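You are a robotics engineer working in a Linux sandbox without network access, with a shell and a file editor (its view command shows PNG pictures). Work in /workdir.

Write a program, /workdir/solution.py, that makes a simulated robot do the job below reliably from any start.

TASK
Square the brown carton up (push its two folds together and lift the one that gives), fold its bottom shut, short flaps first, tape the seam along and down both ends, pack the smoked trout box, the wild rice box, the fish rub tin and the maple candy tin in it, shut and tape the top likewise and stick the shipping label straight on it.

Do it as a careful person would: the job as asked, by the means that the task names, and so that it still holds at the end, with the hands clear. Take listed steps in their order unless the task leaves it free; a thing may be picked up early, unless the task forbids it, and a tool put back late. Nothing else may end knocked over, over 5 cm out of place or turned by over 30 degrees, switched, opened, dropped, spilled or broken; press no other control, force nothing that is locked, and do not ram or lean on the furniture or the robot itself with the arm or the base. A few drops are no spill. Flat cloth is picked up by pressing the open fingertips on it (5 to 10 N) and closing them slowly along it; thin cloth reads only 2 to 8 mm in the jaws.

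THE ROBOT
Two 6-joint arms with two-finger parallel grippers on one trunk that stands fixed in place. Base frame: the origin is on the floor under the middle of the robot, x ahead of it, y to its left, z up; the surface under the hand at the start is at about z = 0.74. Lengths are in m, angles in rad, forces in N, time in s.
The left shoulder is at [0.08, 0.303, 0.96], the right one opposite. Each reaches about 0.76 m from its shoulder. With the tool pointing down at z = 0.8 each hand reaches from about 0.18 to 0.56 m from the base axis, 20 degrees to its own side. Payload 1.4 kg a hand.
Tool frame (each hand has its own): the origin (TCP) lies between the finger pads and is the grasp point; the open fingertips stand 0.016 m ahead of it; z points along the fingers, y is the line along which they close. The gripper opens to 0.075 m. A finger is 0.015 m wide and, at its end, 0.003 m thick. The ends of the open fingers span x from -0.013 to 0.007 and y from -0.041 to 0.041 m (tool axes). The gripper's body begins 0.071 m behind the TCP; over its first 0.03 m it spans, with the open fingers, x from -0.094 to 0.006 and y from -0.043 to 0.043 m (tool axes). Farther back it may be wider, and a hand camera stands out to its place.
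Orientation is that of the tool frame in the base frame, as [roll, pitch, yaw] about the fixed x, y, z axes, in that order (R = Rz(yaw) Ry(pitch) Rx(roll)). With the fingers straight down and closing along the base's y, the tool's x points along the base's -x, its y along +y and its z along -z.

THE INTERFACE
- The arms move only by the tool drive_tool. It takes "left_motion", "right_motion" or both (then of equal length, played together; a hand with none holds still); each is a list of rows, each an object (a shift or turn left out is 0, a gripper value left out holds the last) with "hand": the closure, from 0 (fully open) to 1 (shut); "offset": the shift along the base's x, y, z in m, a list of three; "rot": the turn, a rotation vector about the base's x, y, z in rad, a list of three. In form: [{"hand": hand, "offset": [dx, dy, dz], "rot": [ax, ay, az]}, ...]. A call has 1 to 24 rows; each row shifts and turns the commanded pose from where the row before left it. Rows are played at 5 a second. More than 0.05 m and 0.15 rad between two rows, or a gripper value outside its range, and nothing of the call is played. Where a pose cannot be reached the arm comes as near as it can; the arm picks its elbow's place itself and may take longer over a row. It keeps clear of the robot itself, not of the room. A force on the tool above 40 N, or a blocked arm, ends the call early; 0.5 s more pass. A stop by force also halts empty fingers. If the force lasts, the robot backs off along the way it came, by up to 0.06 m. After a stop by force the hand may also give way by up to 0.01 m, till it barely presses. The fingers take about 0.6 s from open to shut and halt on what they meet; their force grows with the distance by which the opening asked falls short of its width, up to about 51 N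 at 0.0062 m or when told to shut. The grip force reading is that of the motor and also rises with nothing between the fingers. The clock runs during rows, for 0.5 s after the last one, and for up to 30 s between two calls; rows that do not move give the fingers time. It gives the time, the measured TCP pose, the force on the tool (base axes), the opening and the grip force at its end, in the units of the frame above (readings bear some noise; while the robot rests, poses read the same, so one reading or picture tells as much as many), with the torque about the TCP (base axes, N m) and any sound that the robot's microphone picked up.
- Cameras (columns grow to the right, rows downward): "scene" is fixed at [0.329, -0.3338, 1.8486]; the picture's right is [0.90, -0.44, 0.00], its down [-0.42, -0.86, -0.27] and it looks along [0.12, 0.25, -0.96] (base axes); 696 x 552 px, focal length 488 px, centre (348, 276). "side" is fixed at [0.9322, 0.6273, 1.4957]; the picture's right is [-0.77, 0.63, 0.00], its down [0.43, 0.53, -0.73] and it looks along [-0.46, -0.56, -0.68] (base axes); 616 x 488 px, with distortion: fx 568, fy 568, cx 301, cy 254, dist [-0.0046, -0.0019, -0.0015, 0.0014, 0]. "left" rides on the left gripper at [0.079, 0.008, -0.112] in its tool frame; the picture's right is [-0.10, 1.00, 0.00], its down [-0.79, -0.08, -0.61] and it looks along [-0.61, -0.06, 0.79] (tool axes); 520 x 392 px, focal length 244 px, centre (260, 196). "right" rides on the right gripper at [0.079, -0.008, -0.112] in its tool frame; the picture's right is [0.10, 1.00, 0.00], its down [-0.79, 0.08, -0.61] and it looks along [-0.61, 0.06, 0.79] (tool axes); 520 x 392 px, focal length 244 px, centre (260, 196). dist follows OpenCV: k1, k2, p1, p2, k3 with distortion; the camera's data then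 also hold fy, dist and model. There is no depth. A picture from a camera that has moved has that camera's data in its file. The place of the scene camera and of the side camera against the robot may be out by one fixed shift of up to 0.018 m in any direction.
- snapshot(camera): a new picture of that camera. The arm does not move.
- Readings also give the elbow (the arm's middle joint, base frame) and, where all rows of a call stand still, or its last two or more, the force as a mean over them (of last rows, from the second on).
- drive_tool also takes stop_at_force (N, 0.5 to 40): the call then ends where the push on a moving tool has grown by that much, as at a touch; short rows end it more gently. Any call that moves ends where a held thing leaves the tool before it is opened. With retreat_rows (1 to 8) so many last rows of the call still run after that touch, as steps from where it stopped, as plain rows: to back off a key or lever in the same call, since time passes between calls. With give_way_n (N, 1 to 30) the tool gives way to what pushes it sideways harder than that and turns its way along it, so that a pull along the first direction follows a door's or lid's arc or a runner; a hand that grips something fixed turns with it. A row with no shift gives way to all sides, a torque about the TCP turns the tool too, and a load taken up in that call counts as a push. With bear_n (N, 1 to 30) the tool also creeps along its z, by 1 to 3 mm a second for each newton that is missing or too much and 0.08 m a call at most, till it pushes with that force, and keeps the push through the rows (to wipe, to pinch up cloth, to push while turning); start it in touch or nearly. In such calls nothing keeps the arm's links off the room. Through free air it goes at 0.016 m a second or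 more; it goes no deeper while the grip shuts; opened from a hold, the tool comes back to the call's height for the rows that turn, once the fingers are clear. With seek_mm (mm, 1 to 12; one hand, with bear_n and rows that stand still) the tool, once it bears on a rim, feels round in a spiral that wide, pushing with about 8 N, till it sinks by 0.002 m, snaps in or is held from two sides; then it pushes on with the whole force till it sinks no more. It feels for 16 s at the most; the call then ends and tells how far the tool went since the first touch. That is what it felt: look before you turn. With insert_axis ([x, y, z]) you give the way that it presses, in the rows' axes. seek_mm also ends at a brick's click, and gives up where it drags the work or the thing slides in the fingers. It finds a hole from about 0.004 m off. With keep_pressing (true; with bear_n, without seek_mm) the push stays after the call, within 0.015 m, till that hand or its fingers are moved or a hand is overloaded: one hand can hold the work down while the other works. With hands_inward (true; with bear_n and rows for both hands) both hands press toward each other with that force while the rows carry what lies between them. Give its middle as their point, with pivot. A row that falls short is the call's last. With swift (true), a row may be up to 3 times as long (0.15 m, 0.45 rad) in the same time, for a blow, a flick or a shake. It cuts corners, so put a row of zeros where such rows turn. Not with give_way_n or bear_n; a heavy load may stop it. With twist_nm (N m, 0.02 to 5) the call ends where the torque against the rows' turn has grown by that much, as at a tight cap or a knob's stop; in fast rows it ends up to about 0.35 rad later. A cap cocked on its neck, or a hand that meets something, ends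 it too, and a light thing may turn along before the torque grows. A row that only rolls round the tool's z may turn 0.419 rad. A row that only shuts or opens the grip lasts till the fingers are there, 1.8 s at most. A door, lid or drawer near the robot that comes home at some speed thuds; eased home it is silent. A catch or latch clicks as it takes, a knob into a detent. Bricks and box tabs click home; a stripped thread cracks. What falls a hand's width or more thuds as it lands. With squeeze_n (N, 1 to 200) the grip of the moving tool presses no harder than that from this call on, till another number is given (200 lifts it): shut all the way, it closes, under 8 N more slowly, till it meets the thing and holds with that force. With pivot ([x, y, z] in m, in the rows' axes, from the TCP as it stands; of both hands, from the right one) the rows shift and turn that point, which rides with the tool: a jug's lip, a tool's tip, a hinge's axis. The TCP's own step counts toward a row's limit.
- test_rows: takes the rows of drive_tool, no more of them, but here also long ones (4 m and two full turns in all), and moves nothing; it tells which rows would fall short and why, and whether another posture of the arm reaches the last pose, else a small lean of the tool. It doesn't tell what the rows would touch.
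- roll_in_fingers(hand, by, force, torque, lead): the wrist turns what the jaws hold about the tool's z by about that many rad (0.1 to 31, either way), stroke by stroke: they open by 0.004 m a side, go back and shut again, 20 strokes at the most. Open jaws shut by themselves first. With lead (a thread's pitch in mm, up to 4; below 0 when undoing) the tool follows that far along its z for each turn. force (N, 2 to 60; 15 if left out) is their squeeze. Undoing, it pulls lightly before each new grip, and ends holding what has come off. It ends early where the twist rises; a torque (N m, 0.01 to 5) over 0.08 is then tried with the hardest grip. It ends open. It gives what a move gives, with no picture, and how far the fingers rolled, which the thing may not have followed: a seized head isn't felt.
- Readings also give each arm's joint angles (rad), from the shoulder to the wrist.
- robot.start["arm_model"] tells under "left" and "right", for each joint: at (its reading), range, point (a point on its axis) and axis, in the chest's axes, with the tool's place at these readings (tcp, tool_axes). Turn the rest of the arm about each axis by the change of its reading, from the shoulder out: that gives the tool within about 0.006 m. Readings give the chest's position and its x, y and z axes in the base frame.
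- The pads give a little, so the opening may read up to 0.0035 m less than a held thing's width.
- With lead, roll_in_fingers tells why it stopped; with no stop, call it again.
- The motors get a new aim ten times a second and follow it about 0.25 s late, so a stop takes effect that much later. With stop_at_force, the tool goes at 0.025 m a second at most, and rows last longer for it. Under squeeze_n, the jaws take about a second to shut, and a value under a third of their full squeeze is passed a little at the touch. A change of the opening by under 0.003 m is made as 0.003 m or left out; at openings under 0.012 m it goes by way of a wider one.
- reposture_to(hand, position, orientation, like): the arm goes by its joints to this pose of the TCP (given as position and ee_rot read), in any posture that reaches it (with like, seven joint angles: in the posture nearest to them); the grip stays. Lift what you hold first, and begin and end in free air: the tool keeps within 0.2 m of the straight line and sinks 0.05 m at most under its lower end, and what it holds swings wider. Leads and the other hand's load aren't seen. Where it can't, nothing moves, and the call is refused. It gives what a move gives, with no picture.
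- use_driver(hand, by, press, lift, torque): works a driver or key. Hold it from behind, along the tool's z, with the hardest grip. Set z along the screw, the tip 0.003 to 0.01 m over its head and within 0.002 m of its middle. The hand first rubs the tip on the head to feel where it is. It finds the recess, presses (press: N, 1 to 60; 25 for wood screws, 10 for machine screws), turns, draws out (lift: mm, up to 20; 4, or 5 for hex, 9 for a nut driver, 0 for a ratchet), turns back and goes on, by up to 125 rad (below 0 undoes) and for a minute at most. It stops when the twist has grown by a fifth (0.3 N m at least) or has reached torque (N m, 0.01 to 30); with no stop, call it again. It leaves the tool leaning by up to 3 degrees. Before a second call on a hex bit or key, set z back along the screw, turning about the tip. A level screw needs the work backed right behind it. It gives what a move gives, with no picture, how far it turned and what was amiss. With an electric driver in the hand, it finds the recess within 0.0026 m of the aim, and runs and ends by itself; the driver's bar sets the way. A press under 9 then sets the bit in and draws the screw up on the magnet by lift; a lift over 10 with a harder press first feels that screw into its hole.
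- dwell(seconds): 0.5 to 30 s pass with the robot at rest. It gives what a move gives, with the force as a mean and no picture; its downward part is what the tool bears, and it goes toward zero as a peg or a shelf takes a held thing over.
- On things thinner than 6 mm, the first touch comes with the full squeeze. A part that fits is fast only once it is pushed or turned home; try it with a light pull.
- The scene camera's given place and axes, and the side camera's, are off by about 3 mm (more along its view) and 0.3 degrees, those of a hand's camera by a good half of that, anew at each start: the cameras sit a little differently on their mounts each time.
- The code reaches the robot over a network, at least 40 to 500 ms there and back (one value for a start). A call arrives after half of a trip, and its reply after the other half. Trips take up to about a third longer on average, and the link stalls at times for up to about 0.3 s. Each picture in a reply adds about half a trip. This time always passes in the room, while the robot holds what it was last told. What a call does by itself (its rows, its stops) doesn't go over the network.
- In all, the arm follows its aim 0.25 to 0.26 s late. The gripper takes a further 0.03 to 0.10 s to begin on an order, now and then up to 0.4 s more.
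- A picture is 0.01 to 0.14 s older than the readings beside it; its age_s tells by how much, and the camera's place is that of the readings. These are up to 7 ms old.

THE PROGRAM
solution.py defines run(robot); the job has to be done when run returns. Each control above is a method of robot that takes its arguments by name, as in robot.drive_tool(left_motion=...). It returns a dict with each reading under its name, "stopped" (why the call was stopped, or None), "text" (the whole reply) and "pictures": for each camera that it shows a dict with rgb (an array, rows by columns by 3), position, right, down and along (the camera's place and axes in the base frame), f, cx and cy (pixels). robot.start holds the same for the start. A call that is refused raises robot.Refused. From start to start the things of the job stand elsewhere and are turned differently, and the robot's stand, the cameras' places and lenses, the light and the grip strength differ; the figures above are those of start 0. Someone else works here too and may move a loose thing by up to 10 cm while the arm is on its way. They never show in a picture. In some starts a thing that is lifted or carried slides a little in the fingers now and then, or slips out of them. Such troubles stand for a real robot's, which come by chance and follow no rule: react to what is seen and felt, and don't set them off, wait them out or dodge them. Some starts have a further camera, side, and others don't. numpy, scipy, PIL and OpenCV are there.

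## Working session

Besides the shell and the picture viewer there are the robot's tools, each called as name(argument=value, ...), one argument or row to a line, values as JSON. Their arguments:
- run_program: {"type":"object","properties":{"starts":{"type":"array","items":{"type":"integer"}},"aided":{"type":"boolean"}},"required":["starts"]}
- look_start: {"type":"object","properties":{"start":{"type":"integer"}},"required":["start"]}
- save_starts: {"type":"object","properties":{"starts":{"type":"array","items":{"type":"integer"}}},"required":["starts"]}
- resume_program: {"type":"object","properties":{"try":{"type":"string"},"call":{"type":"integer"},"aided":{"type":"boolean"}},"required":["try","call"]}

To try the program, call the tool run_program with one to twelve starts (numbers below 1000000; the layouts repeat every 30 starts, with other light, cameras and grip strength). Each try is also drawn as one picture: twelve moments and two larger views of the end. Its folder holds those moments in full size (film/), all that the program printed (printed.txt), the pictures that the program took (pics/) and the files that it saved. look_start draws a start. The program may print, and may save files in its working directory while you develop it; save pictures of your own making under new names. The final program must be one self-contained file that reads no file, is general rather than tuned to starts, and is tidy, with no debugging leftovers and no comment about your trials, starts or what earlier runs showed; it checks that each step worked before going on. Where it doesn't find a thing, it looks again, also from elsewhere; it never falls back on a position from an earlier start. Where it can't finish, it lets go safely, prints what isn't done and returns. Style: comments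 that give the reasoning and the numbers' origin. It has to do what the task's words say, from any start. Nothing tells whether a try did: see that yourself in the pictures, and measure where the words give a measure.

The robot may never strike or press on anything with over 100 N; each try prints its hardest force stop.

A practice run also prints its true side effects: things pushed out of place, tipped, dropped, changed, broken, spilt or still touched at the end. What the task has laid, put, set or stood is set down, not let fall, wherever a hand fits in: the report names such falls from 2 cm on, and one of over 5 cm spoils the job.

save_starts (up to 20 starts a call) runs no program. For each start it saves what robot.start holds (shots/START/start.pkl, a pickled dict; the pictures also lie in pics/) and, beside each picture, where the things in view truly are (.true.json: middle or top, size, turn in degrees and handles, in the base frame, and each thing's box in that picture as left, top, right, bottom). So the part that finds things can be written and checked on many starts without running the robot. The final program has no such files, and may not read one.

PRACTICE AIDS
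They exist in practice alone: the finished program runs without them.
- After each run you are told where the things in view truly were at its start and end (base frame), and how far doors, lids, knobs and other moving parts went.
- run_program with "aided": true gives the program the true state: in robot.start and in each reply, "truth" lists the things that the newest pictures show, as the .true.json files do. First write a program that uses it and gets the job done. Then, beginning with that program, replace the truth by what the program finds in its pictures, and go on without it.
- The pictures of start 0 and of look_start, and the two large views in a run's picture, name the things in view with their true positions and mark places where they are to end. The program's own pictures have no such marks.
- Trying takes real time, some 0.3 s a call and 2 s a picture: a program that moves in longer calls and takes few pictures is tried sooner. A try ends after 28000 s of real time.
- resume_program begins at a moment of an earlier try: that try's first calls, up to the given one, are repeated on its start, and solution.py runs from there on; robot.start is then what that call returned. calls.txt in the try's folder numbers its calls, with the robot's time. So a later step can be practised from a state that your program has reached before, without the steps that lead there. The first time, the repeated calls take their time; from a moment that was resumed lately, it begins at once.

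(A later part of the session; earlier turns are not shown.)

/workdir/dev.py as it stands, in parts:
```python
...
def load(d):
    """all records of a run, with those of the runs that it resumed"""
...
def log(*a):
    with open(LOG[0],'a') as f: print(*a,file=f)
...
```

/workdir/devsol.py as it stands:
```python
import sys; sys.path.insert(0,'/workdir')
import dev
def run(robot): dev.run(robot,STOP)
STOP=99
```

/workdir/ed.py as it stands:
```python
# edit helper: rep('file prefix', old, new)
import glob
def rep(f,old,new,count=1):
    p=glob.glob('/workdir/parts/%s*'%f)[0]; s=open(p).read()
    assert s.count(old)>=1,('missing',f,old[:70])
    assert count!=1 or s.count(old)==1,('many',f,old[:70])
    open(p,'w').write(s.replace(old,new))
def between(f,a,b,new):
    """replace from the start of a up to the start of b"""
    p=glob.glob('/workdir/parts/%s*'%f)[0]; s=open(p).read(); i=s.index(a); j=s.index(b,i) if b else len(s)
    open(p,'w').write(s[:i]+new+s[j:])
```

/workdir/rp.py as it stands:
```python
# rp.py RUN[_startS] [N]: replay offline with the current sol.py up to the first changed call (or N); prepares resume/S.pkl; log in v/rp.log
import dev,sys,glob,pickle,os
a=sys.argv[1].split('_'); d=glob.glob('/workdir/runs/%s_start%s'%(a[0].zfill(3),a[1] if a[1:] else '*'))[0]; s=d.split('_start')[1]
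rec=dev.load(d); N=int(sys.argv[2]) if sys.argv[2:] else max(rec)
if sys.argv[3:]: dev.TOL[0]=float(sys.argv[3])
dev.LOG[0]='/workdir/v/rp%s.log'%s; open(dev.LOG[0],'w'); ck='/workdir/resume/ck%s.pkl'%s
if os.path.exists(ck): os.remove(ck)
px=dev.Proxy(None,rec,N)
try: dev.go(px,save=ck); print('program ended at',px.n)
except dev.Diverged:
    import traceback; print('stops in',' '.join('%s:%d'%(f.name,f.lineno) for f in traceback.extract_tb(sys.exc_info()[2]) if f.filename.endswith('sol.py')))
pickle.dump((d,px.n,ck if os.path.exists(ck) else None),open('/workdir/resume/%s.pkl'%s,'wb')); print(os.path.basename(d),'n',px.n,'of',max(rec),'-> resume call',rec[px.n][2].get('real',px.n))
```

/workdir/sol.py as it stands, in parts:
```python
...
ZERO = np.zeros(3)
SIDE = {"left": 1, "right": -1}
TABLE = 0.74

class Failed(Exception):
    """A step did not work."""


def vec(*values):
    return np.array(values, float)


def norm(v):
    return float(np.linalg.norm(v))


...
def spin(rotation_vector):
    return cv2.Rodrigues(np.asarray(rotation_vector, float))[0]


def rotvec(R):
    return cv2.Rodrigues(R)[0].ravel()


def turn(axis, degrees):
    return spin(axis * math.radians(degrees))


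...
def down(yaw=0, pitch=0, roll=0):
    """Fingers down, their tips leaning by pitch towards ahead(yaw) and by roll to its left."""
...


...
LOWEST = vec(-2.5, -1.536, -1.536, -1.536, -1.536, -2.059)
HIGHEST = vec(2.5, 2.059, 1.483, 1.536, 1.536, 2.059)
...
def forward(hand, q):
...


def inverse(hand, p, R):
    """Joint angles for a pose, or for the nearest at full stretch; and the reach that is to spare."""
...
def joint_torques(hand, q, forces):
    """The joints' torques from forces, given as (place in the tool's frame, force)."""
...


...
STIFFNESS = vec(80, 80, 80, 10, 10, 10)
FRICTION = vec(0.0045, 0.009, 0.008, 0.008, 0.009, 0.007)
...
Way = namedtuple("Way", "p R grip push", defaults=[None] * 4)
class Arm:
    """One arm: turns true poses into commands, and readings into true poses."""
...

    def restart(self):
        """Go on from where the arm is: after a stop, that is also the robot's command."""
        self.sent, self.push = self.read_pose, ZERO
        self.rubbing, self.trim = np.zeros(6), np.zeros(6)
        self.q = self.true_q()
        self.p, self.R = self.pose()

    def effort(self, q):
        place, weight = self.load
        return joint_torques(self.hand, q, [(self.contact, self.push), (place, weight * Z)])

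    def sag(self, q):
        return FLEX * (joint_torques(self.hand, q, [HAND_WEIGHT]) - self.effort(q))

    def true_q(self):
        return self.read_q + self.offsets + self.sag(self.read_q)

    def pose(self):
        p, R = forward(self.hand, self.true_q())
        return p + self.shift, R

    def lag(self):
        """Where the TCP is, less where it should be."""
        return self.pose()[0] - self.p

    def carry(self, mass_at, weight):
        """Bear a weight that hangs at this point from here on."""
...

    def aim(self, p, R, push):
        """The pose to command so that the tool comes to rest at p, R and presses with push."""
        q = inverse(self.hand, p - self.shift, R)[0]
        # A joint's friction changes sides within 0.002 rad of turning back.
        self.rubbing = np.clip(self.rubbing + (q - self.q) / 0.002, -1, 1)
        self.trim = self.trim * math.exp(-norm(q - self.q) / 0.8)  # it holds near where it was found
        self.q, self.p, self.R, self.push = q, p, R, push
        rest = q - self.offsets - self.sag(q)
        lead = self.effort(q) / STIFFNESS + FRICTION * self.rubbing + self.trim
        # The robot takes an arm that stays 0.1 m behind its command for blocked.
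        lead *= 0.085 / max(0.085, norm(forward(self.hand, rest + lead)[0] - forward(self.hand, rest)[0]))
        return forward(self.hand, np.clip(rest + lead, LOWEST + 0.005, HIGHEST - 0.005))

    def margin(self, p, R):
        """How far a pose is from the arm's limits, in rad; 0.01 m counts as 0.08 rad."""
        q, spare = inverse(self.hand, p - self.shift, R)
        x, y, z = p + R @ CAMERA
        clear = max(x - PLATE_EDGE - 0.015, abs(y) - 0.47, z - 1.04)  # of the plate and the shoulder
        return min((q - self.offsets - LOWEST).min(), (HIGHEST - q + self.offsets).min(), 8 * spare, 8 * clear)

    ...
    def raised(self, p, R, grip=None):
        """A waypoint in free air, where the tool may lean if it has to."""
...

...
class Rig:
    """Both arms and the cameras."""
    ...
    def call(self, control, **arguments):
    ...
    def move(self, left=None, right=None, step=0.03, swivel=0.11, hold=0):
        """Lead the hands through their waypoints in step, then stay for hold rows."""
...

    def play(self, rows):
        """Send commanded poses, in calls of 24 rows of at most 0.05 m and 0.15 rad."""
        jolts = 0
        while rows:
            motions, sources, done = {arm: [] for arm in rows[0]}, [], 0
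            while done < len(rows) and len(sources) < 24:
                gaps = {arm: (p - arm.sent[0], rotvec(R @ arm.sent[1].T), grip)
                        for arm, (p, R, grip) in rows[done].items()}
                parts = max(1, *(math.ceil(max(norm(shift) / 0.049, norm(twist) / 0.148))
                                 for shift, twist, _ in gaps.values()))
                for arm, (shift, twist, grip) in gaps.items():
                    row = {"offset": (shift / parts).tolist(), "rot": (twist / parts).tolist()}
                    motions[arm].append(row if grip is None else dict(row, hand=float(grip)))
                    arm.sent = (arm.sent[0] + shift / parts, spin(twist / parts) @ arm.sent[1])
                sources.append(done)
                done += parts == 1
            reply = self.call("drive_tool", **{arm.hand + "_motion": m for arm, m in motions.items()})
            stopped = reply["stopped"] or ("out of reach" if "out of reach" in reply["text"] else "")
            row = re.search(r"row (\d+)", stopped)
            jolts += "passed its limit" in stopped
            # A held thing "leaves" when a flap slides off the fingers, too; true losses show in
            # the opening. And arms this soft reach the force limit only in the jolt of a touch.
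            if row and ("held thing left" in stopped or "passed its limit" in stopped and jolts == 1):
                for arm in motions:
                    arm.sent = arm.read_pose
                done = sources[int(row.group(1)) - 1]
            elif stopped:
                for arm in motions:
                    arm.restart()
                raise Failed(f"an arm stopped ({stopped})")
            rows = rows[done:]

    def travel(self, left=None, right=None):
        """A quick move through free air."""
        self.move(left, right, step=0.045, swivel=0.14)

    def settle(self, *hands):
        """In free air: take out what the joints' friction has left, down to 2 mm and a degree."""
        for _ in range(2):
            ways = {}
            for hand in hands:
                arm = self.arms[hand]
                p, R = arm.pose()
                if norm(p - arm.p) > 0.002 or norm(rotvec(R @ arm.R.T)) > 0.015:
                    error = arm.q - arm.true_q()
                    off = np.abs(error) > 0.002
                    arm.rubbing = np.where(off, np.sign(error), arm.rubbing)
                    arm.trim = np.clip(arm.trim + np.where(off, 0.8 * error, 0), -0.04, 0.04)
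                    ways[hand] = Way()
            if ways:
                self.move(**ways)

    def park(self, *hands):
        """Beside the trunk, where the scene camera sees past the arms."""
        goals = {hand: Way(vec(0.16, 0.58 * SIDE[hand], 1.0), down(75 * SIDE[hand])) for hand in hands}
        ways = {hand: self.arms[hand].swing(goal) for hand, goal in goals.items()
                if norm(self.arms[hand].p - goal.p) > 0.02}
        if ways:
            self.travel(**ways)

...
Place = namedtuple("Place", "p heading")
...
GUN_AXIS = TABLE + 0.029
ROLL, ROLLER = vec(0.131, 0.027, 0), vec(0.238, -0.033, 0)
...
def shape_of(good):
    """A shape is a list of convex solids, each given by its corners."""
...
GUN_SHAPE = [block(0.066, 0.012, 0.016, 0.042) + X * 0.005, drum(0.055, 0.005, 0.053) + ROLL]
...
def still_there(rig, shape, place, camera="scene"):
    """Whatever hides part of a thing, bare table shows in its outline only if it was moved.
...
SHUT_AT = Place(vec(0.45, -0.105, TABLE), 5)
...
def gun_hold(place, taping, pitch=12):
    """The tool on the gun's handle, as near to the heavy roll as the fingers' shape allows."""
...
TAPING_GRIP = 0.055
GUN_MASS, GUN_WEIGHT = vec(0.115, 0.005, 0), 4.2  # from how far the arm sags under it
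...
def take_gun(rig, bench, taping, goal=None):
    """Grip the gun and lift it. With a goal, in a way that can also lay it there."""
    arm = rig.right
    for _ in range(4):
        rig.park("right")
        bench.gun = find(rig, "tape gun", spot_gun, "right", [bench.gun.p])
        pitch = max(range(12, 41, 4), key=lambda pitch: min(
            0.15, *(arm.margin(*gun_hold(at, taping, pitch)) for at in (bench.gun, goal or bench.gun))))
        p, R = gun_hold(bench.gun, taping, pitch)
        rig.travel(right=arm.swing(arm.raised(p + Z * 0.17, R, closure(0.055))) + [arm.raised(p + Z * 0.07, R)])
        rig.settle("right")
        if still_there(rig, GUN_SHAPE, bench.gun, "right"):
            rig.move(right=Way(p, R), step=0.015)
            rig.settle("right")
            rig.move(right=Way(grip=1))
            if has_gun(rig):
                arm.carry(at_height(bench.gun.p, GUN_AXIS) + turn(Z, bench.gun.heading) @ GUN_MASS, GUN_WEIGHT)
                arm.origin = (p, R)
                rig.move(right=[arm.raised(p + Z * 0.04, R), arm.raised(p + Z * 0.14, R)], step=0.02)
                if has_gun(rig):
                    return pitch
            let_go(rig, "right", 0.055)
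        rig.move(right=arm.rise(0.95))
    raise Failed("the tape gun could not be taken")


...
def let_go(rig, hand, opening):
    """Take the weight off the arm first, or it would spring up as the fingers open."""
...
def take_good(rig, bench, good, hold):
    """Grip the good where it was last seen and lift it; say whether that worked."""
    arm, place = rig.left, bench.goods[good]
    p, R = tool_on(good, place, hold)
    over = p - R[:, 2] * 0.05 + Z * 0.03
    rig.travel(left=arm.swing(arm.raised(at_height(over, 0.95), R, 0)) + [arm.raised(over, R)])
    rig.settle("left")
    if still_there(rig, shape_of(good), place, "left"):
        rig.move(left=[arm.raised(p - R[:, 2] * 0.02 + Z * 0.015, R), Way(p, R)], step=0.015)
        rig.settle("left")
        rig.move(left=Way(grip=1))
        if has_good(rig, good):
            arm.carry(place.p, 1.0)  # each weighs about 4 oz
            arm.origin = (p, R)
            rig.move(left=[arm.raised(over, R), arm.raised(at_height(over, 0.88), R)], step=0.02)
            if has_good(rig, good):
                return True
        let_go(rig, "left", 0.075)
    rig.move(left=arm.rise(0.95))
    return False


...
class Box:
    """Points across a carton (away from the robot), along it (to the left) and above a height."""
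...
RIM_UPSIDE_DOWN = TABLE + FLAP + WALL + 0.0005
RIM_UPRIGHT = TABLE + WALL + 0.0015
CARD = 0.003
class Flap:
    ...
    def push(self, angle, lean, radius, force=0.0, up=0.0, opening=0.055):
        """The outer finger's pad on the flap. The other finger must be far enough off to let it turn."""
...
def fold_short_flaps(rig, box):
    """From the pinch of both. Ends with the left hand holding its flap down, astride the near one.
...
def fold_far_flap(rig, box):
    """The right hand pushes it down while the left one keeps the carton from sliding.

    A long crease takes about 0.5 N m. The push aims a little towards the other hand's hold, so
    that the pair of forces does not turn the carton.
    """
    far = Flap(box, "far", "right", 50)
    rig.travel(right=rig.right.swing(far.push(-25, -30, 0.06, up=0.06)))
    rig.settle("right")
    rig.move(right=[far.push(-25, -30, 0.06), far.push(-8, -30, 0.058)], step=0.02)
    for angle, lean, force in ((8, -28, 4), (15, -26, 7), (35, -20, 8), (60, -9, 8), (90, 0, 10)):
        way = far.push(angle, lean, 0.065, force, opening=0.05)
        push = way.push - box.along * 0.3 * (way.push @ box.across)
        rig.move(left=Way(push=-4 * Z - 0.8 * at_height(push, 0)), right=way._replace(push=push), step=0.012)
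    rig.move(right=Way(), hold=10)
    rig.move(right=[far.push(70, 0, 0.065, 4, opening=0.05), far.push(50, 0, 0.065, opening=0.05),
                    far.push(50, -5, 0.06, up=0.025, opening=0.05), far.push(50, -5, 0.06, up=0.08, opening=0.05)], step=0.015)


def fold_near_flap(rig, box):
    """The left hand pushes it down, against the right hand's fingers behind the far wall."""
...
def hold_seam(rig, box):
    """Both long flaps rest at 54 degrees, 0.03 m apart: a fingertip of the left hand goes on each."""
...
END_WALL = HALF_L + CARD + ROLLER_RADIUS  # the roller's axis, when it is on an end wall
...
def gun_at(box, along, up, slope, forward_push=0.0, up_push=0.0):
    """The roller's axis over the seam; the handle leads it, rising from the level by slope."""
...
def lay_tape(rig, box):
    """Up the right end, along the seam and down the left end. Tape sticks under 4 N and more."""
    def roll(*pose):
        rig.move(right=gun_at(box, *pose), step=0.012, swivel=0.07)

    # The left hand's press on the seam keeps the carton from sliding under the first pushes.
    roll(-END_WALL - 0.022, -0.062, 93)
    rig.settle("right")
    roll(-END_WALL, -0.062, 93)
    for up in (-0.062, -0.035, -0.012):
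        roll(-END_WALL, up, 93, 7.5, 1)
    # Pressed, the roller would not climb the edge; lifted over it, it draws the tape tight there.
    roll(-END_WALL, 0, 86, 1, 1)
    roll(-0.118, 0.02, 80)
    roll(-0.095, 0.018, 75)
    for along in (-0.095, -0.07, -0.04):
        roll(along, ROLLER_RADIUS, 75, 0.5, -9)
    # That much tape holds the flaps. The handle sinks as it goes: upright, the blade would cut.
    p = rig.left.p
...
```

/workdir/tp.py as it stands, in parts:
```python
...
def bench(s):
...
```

```bash
cd /workdir
./py - <<'E'
from ed import *
rep('10','''class Failed(Exception):
    """A step did not work."""
''','''class Failed(Exception):
    """A step did not work."""


class Stopped(Failed):
    """The robot stopped an arm."""
''')
between('20','    def restart(self):','    def sag(self','''    def restart(self):
        """Go on from where the arm is."""
        self.take_stop()
        self.push, self.rubbing, self.trim = ZERO, np.zeros(6), np.zeros(6)
        self.q, (self.p, self.R) = self.true_q(), self.pose()

    def take_stop(self):
        """A stop makes the pose of that moment the command. A load then draws the arm down from it."""
        self.sent = forward(self.hand, self.read_q + 0.75 * self.bearing(self.read_q) / STIFFNESS)

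    def find_command(self):
        """Stops leave the command in some doubt. At rest in free air, a lag shows by how much."""
        p, R = self.pose()
        if norm(p - self.p) > 0.006 or norm(rotvec(R @ self.R.T)) > 0.035:
            self.sent = (self.sent[0] + p - self.p, R @ self.R.T @ self.sent[1])

    def bearing(self, q):
        place, weight = self.load
        return joint_torques(self.hand, q, [(place, weight * Z)])

    def pressing(self, q):
        return joint_torques(self.hand, q, [(self.contact, self.push)])

''')
rep('20','- self.effort(q))','- self.bearing(q) - self.pressing(q))')
between('20','        rest = q - self.offsets','    def margin','''        free = (q - self.offsets - self.sag(q) + self.bearing(q) / STIFFNESS + FRICTION * self.rubbing + self.trim)
        lead = self.pressing(q) / STIFFNESS
        for part in np.linspace(1, 0, 41):  # the robot takes an arm 0.1 m from its command for blocked
            command = forward(self.hand, np.clip(free + part * lead, LOWEST + 0.005, HIGHEST - 0.005))
            if norm(command[0] - p) < 0.092:
                break
        return command

''')
between('20','    def play(self, rows):','    def travel(','''    def play(self, rows):
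        """Send commanded poses, in calls of 24 rows of at most 0.05 m and 0.15 rad."""
        jolts = 0
        while rows:
            motions, sources, done = {arm: [] for arm in rows[0]}, [], 0
            while done < len(rows) and len(sources) < 24:
                gaps = {arm: (p - arm.sent[0], rotvec(R @ arm.sent[1].T), grip)
                        for arm, (p, R, grip) in rows[done].items()}
                parts = max(1, *(math.ceil(max(norm(shift) / 0.049, norm(twist) / 0.148))
                                 for shift, twist, _ in gaps.values()))
                for arm, (shift, twist, grip) in gaps.items():
                    row = {"offset": (shift / parts).tolist(), "rot": (twist / parts).tolist()}
                    motions[arm].append(row if grip is None else dict(row, hand=float(grip)))
                    arm.sent = (arm.sent[0] + shift / parts, spin(twist / parts) @ arm.sent[1])
                sources.append(done)
                done += parts == 1
            stopped = self.call("drive_tool", **{arm.hand + "_motion": m for arm, m in motions.items()})["stopped"]
            if stopped:
                row = re.search(r"row (\\d+)", stopped)
                jolts += "passed its limit" in stopped
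                # A held thing "leaves" when a flap slides off the fingers, too; true losses show in
                # the opening. And arms this soft reach the force limit only in the jolt of a touch.
                if not row or not ("held thing left" in stopped or "passed its limit" in stopped and jolts == 1):
                    for arm in self.arms.values():
                        arm.restart()
                    raise Stopped(f"an arm stopped ({stopped})")
                # The stop also takes the push from an arm that was holding still.
                idle = {arm: (*arm.sent, None) for arm in self.arms.values() if arm not in motions}
                rows, done = [{**idle, **row} for row in rows], sources[int(row.group(1)) - 1]
                for arm in self.arms.values():
                    arm.take_stop()
            rows = rows[done:]

''')
rep('20','''    def park(self''','''    def reach(self, step=0.015, **ways):
        """The last stretch to a grip. Say whether the fingers got there without meeting anything."""
        try:
            self.move(step=step, **ways)
            if all(norm(self.arms[hand].lag()) < 0.009 for hand in ways):
                self.settle(*ways)
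                return True
        except Stopped:
            pass
        return False

    def park(self''')
rep('20','''        if ways:
            self.travel(**ways)
''','''        if ways:
            self.travel(**ways)
            for hand in ways:
                self.arms[hand].find_command()
''')
rep('60','''        if still_there(rig, GUN_SHAPE, bench.gun, "right"):
            rig.move(right=Way(p, R), step=0.015)
            rig.settle("right")
''','''        if still_there(rig, GUN_SHAPE, bench.gun, "right") and rig.reach(right=Way(p, R)):
''')
rep('60','''    if still_there(rig, shape_of(good), place, "left"):
        rig.move(left=[arm.raised(p - R[:, 2] * 0.02 + Z * 0.015, R), Way(p, R)], step=0.015)
        rig.settle("left")
''','''    if (still_there(rig, shape_of(good), place, "left")
            and rig.reach(left=[arm.raised(p - R[:, 2] * 0.02 + Z * 0.015, R), Way(p, R)])):
''')
rep('75','((8, -28, 4), (15, -26, 7), (35, -20, 8), (60, -9, 8), (90, 0, 10))','((8, -28, 4), (15, -26, 7), (25, -23, 9.5), (40, -18, 10.5), (60, -9, 10.5), (90, 0, 10.5))')
rep('75','way = far.push(angle, lean, 0.065, force, opening=0.05)','way = far.push(angle, lean, 0.067, force, opening=0.05)')
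rep('80','''    def roll(*pose):
        rig.move(right=gun_at(box, *pose), step=0.012, swivel=0.07)
''','''    def roll(*pose, aside=0.0):
        way = gun_at(box, *pose)
        rig.move(right=way._replace(push=way.push + box.across * aside), step=0.012, swivel=0.07)
''')
rep('80','roll(-END_WALL, up, 93, 7.5, 1)','roll(-END_WALL, up, 93, 7, aside=-1.5)')
E
./mk; grep -n "effort" sol.py; for r in 2 19 21 23 8; do grep -h " D[0-9]" runs/084_start$r/log.txt | head -5; done; ./py - <<'E'
import dev,glob,numpy as np,re
# lag statistics at park
for d in sorted(glob.glob('runs/084_*')):
    L=open(d+'/log.txt').read().splitlines()
    print(d,[m for l in L if re.search(r'(look_at_goods|place_flat|see_lying|see_while_held|move_gun|take_gun:110|calibrate:)',l) for m in re.findall(r'\[(-?\d+,-?\d+,-?\d+ r\d+)',l)][-8:])
E
```

```text
runs/084_start10 ['0,1,-2 r1', '-1,-1,-1 r1', '2,1,2 r1', '0,-2,-2 r0', '0,-2,-2 r1', '-2,-2,-2 r1', '0,0,0 r0', '-2,-2,-1 r0']
runs/084_start19 ['-1,3,0 r1', '1,-1,-4 r0', '1,-1,0 r0', '0,1,-1 r0', '-2,-1,-2 r0', '-1,-1,-3 r1', '0,-1,0 r1', '-1,0,0 r1']
runs/084_start2 ['-2,2,-2 r0', '-3,0,-1 r1', '-3,2,2 r1', '-1,-1,-1 r0', '-2,0,-1 r1', '0,0,1 r1', '-2,2,-1 r0', '-1,0,-1 r0']
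runs/084_start21 ['-3,-1,-1 r0', '-1,1,-3 r1', '-1,-2,-3 r0', '-3,2,-4 r1', '-2,-2,-2 r1', '1,-2,-1 r1', '-1,0,0 r1', '-2,-1,-3 r1']
runs/084_start23 ['0,2,-2 r0', '0,0,-1 r0', '0,-1,-2 r0', '-1,-1,0 r0', '-3,-5,-1 r0', '0,2,-3 r0', '-1,0,-2 r1', '0,1,-2 r0']
runs/084_start8 ['-1,0,-3 r1', '0,0,2 r1', '0,-1,-2 r0', '-1,-1,-2 r0', '0,-1,0 r0', '-1,-2,-1 r0', '1,-3,-1 r0', '2,-3,-2 r0']
```

```bash
cd /workdir && ./py - <<'E'
from ed import *
rep('20','''        self.sent = forward(self.hand, self.read_q + 0.75 * self.bearing(self.read_q) / STIFFNESS)
''','''        self.sent = forward(self.hand, self.read_q + 0.75 * self.bearing(self.read_q) / STIFFNESS)
        self.unsure = True
''')
rep('20','''        """Stops leave the command in some doubt. At rest in free air, a lag shows by how much."""
        p, R = self.pose()
        if norm(p - self.p) > 0.006 or norm(rotvec(R @ self.R.T)) > 0.035:
            self.sent = (self.sent[0] + p - self.p, R @ self.R.T @ self.sent[1])
''','''        """After a stop the command is in some doubt. At rest in free air, the lag shows its error."""
        p, R = self.pose()
        if self.unsure and (norm(p - self.p) > 0.005 or norm(rotvec(R @ self.R.T)) > 0.03):
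            self.sent = (self.sent[0] + p - self.p, R @ self.R.T @ self.sent[1])
        self.unsure = False
''')
rep('20','''            stopped = self.call("drive_tool", **{arm.hand + "_motion": m for arm, m in motions.items()})["stopped"]
            if stopped:
''','''            reply = self.call("drive_tool", **{arm.hand + "_motion": m for arm, m in motions.items()})
            for arm in motions:
                arm.unsure |= "out of reach" in reply["text"]
            stopped = reply["stopped"]
            if stopped:
''')
E
./mk; cat > lead.py <<'E'
# leads of all pressing rows with the calibrations of recorded runs
import sys,glob,pickle,collections
import sol,tp
from sol import *
tabs=[pickle.load(open(f,'rb'))[0] for f in glob.glob('v/adj_*.pkl')]
st=pickle.load(open('shots/2/start.pkl','rb'))
worst=collections.defaultdict(lambda:[0,1])
for tab in tabs:
    class Rb: start=st
    rig=Rig(Rb); rig.play=lambda r:setattr(rig,'heard','snap'); rig.settle=lambda *a:None
    for h,row in zip(SIDE,tab[1:]): rig.arms[h].offsets,rig.arms[h].shift=row[6:12],row[12:]
    aim=Arm.aim
    def aim2(self,p,R,push):
        c=aim(self,p,R,push); self.read_q=self.q-self.sag(self.q)-self.offsets
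        f=sys._getframe(1)
        while f.f_code.co_name in('move','roll','<dictcomp>','travel'): f=f.f_back
        w=worst['%s:%d %s'%(f.f_code.co_name,f.f_lineno,self.hand[0])]; q=self.q
        free=q-self.offsets-self.sag(q)+self.bearing(q)/STIFFNESS+FRICTION*self.rubbing; lead=self.pressing(q)/STIFFNESS
        w[0]=max(w[0],norm(forward(self.hand,free+lead)[0]-p))
        if norm(push)>1: w[1]=min(w[1],(inverse(self.hand,*c)[0]-free)@lead/(lead@lead))
        return c
    Arm.aim=aim2
    for rim in(RIM_UPSIDE_DOWN,RIM_UPRIGHT):
        b=Box(SHUT_AT,rim); fold_short_flaps(rig,b); fold_far_flap(rig,b); fold_near_flap(rig,b); hold_seam(rig,b)
        A=rig.right; rig.move(right=Way(*gun_hold(Place(vec(.27,-.25,TABLE),-72),True),push=ZERO)); A.carry(vec(.27,-.25,GUN_AXIS)+turn(Z,-72)@GUN_MASS,GUN_WEIGHT); A.contact=down(180).T@(ROLLER-X*TAPING_GRIP)
        lay_tape(rig,Box(SHUT_AT,rim+CARD)); let_go(rig,'right',.05)
    Arm.aim=aim
print(len(tabs))
for k,w in worst.items():
    if w[0]>.088: print(k,'%.0f mm, part %.2f'%(w[0]*1e3,w[1]))
E
./py lead.py; grep -n "roll(" sol.py
```

```text
16
fold_far_flap:1570 r 96 mm, part 0.93
fold_near_flap:1590 l 111 mm, part 0.77
fold_near_flap:1590 r 90 mm, part 1.00
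fold_near_flap:1592 l 111 mm, part 0.77
hold_seam:1607 l 130 mm, part 0.62
lay_tape:1665 r 93 mm, part 0.88
lay_tape:1666 r 89 mm, part 1.00
lay_tape:1672 l 117 mm, part 0.72
lay_tape:1680 l 110 mm, part 0.77
lay_tape:1685 l 94 mm, part 0.98
1654:    def roll(*pose, aside=0.0):
1659:    roll(-END_WALL - 0.022, -0.062, 93)
1661:    roll(-END_WALL, -0.062, 93)
1663:        roll(-END_WALL, up, 93, 7, aside=-1.5)
1665:    roll(-END_WALL, 0, 86, 1, 1)
1666:    roll(-0.118, 0.02, 80)
1667:    roll(-0.095, 0.018, 75)
1669:        roll(along, ROLLER_RADIUS, 75, 0.5, -9)
1673:    roll(0.028, ROLLER_RADIUS, 58, 0.5, -8)
1674:    roll(0.092, ROLLER_RADIUS, 35, 0.5, -6.5)
1675:    roll(0.112, 0.016, 25, 0.5)
1676:    roll(END_WALL + 0.012, 0.011, 3)
1677:    roll(END_WALL + 0.012, -0.03, 3)
1681:    roll(END_WALL, -0.03, 3)
1682:    roll(END_WALL, -0.03, 3, -6.5)
1683:    roll(END_WALL, -0.064, 3, -6.5, -1)
1684:    roll(END_WALL + 0.003, -0.064, 3)
1689:        roll(END_WALL + along, -0.062, slope)
```

```bash
cd /workdir && cat ld2.py; for s in 2 19 21 23; do ./py rp.py 084_$s >/dev/null; done; ./st 084_2 4 60 | cut -c1-150
```

```text
import dev,sol,sys,glob
from sol import *
a=sys.argv[1].split('_'); d=glob.glob('/workdir/runs/%s_start%s'%(a[0].zfill(3),a[1]))[0]; rec=dev.load(d); dev.LOG[0]='/dev/null'; dev.TOL[0]=9
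C=Rig.call
def call(self,c,**k):
    n=self.robot.n+1; b={h:(A.read_pose,A.pose()) for h,A in self.arms.items()}
    r=C(self,c,**k)
    for h,A in self.arms.items():
        if c=='drive_tool' and h+'_motion' in k:
            rp,tp=b[h] if r['stopped'] else (A.read_pose,A.pose())
            if max(norm(A.sent[0]-rp[0]),norm(A.sent[0]-tp[0]))>.083: print(a[1],n,h,'read %d true %d'%(norm(A.sent[0]-rp[0])*1e3,norm(A.sent[0]-tp[0])*1e3),'true-read',dev.mm(tp[0]-rp[0]),r['stopped'] and 'STOP' or '')
    return r
Rig.call=call
try: dev.go(dev.Proxy(None,rec,max(rec)))
except dev.Diverged: pass
183 flaps:1455 R[-2,0,0 r1 w37.7] 
184 = fit_carton (414,34 h0.8 (1.41 -3.75 0.625 -0.938 -7.5) 0.89) T 
185 flaps:1458 L[0,2,-3 r0 w59.8] R[1,1,2 r1 w59.7] c 418,35,871 h0.8 w82 B[0 -0 0 -3] 
186 flaps:1459 L[0,2,0 r0 w59.8] R[-1,1,3 r1 w59.7] 
188 = still_there True 
189 flaps:1462 L[1,1,1 r0 w59.8] R[-1,-1,-1 r0 w59.7] 
190 flaps:1463 L[0,2,1 r0 w2.6] R[-1,-2,-2 r0 w2.6] c 418,34,871 h0.8 w83 B[1 0 0 -3] 
191 flaps:1466 L[-1,4,0 r1 w2.6] R[-5,-2,-3 r1 w2.6] c 451,-102,874 h4.1 w92 B[0 1 0 -3] 
192 flaps:1467 L[-1,4,1 r1 w2.6] R[-4,-2,-2 r0 w2.6] c 452,-102,871 h4.4 w92 B[1 0 0 -3] 
195 flaps:1493 L[1,1,0 r0 w2.6] R[3,0,0 r1 w54.6] c 454,-108,873 h4.9 w90 B[-4 1 0 -3] 
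197 flaps:1494 R[6,-4,3 r2 w54.2] c 456,-105,871 h5.4 w89 B[-5 118 0 -3] 
198 flaps:1495 R[-1,-3,2 r1 w75.0] c 456,-106,871 h5.1 w90 B[-5 66 0 -3] 
200 flaps:1497 R[0,0,1 r1 w75.0] c 456,-106,871 h5.1 w90 B[-5 123 0 -3] 
202 flaps:1498 R[-1,-2,-1 r0 w23.1] c 456,-104,871 h4.9 w90 B[-5 155 1 -3] 
203 flaps:1507 L[0,5,-2 r1 w54.7] c 456,-104,871 h5.1 w90 B[-1 155 1 -3] 
205 flaps:1508 L[2,6,5 r1 w54.6] c 456,-102,871 h5.1 w92 B[130 155 2 -3] 
206 flaps:1509 L[0,7,-4 r1 w34.8] c 456,-102,871 h5.1 w92 B[75 155 1 -3] 
208 flaps:1511 L[-4,4,1 r1 w34.8] c 456,-102,871 h5.1 w92 B[103 155 3 -3] 
209 flaps:1512 R[-2,1,-1 r0 w69.9] c 456,-102,871 h5.1 w92 B[103 94 3 -3] 
210 held:1518 R[0,0,1 r1 w69.9] c 456,-102,871 h5.1 w92 B[104 94 3 -3] 
211 = fit_carton (452,-104 h4.8 (5 -5.56 94.1 95.6 2) 0.877) T c 456,-102,871 h5.1 w92 B[104 94 3 -3]
213 flap:1530 R[0,2,0 r0 w54.7] c 456,-102,871 h4.9 w92 B[104 94 3 -3] 
215 flap:1532 R[7,0,2 r2 w55.1] c 454,-104,871 h4.1 w92 B[104 94 3 1] 
216 flap:1536 L[2,5,-1 r2 w35.0] R[-1,-1,-5 r1 w50.3] c 451,-105,872 h3.6 w92 B[104 94 6 16] 
217 flap:1536 L[2,5,-1 r2 w35.4] R[-7,-1,-7 r3 w50.5] c 451,-106,872 h3.6 w92 B[104 94 5 25] 
218 flap:1536 L[2,5,-1 r2 w35.4] R[-3,-2,-8 r2 w50.7] c 450,-106,871 h2.3 w92 B[105 94 5 45] 
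219 flap:1536 L[1,5,-1 r2 w35.0] R[3,-2,-7 r1 w50.3] c 448,-108,871 h2.3 w92 B[105 94 4 69] 
220 flap:1536 L[1,4,0 r1 w34.8] R[11,-1,3 r3 w50.0] c 450,-108,871 h2.3 w92 B[106 94 3 91] 
221 flap:1537 R[11,0,3 r3 w50.0] 
222 flap:1538 R[-2,0,1 r0 w50.0] c 450,-108,871 h2.3 w92 B[106 94 3 51] 
224 held:1518 R[-2,2,-1 r0 w50.0] c 450,-108,871 h2.1 w92 B[106 94 3 51] 
225 = fit_carton (447,-108 h1.8 (3.44 54.3 94.8 95.9 2.5) 0.87) T B[106 94 3 51]
227 flap:1549 R[1,2,1 r1] B[106 94 3 51] 
228 flap:1550 R[6,0,2 r2] B[106 94 3 56] 
229 flap:1551 L[-1,6,-1 r2 w59.8] B[89 94 1 56] 
230 flap:1556 L[-1,6,-1 r2 w60.2] R[0,0,0 r0] B[89 94 9 61] 
231 flap:1556 L[-1,6,-2 r1 w60.4] R[0,0,0 r0] B[89 94 17 61] 
232 flap:1556 L[2,6,-4 r2 w60.4] R[0,0,0 r0] B[89 94 34 61] 
233 flap:1556 L[5,5,-13 r1 w60.0] R[-1,0,0 r0] B[89 94 61 61] 
234 flap:1556 L[-1,4,-16 r1 w59.8] R[-3,0,0 r1] B[89 94 78 61] 
235 flap:1556 L[-2,8,-12 r1 w59.8] R[-3,-1,-1 r0] B[90 94 90 62] 
236 flap:1556 L[-2,8,7 r2 w59.7] R[0,0,-1 r0] B[90 94 90 62] 
237 flap:1558 L[-2,7,7 r1 w59.7] 
238 flap:1559 L[-2,6,-1 r2 w59.8] R[0,0,-6 r1] B[89 94 52 51] 
240 held:1518 R[-1,0,-1 r0] 
241 = fit_carton (444,-108 h0.5 (58.5 54.3 94.2 94.4 2.5) 0.798) T B[89 94 52 51]
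242 seam:1571 L[-2,6,-7 r1 w54.9] 
```

```bash
cd /workdir && sed -i 's/if max(norm(A.sent\[0\]-rp\[0\])/if n>180 and max(norm(A.sent[0]-rp[0])/' ld2.py && git -C /workdir status >/dev/null 2>&1; ./py - <<'E'
# leads from the raw records: integrate the commands between stops
import dev,glob,numpy as np,pickle
from sol import *
for s in (2,19,23):
    rec=dev.load('runs/084_start%d'%s); L={int(l.split()[0]):l.split()[2] for l in open('runs/084_start%d/log.txt'%s) if l[0].isdigit() and l.split()[1][-1]=='s'}
    sent={h:vec(*rec[0][2][h+'_position']) for h in SIDE}; out=[]
    for n in sorted(rec)[1:]:
        c,a,r=rec[n]
        if c!='drive_tool': continue
        for h in SIDE:
            for w in a.get(h+'_motion',[]): sent[h]=sent[h]+w['offset']
            if r['stopped']: sent[h]=vec(*r[h+'_position'])
            d=norm(sent[h]-r[h+'_position'])
            if d>.08 and h+'_motion' in a: out.append('%s %s %d'%(L.get(n,'?').split('_')[-2:][0][:4]+L.get(n,'?')[-4:],h[0],d*1e3))
    print(s,out)
E
```

```text
2 ['near1556 l 91', 'near1558 l 91', 'hold1573 l 96', 'lay1645 l 94']
19 ['near1556 l 86', 'near1558 l 86', 'hold1573 l 90', 'lay1645 l 89']
23 ['near1556 l 90', 'near1558 l 90', 'hold1573 l 94']
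```

```bash
cd /workdir && ./py - <<'E'
from ed import *
between('20','        free = (q - self.offsets','    def margin','''        rest = q - self.offsets - self.sag(q)
        free = rest + self.bearing(q) / STIFFNESS + FRICTION * self.rubbing + self.trim
        lead, read = self.pressing(q) / STIFFNESS, forward(self.hand, rest)[0]
        for part in np.linspace(1, 0, 41):  # the robot takes an arm 0.1 m from its command for blocked
            command = forward(self.hand, np.clip(free + part * lead, LOWEST + 0.005, HIGHEST - 0.005))
            if norm(command[0] - p) < 0.092 and norm(command[0] - read) < 0.086:
                break
        return command

''')
E
./mk; ./py lead.py; ./py dry.py 12 2 8 19 21 | tail; cp devsol.py solution.py
```

```text
16
fold_far_flap:1571 r 96 mm, part 0.93
fold_near_flap:1591 l 111 mm, part 0.77
fold_near_flap:1591 r 90 mm, part 1.00
fold_near_flap:1593 l 111 mm, part 0.77
hold_seam:1608 l 130 mm, part 0.62
lay_tape:1666 r 93 mm, part 0.88
lay_tape:1667 r 89 mm, part 1.00
lay_tape:1673 l 117 mm, part 0.72
lay_tape:1681 l 110 mm, part 0.77
lay_tape:1686 l 94 mm, part 0.98
last: 937 s
stick_label:1857 ik -0.07 (21, 'r', 4) gap 0.618 2
```

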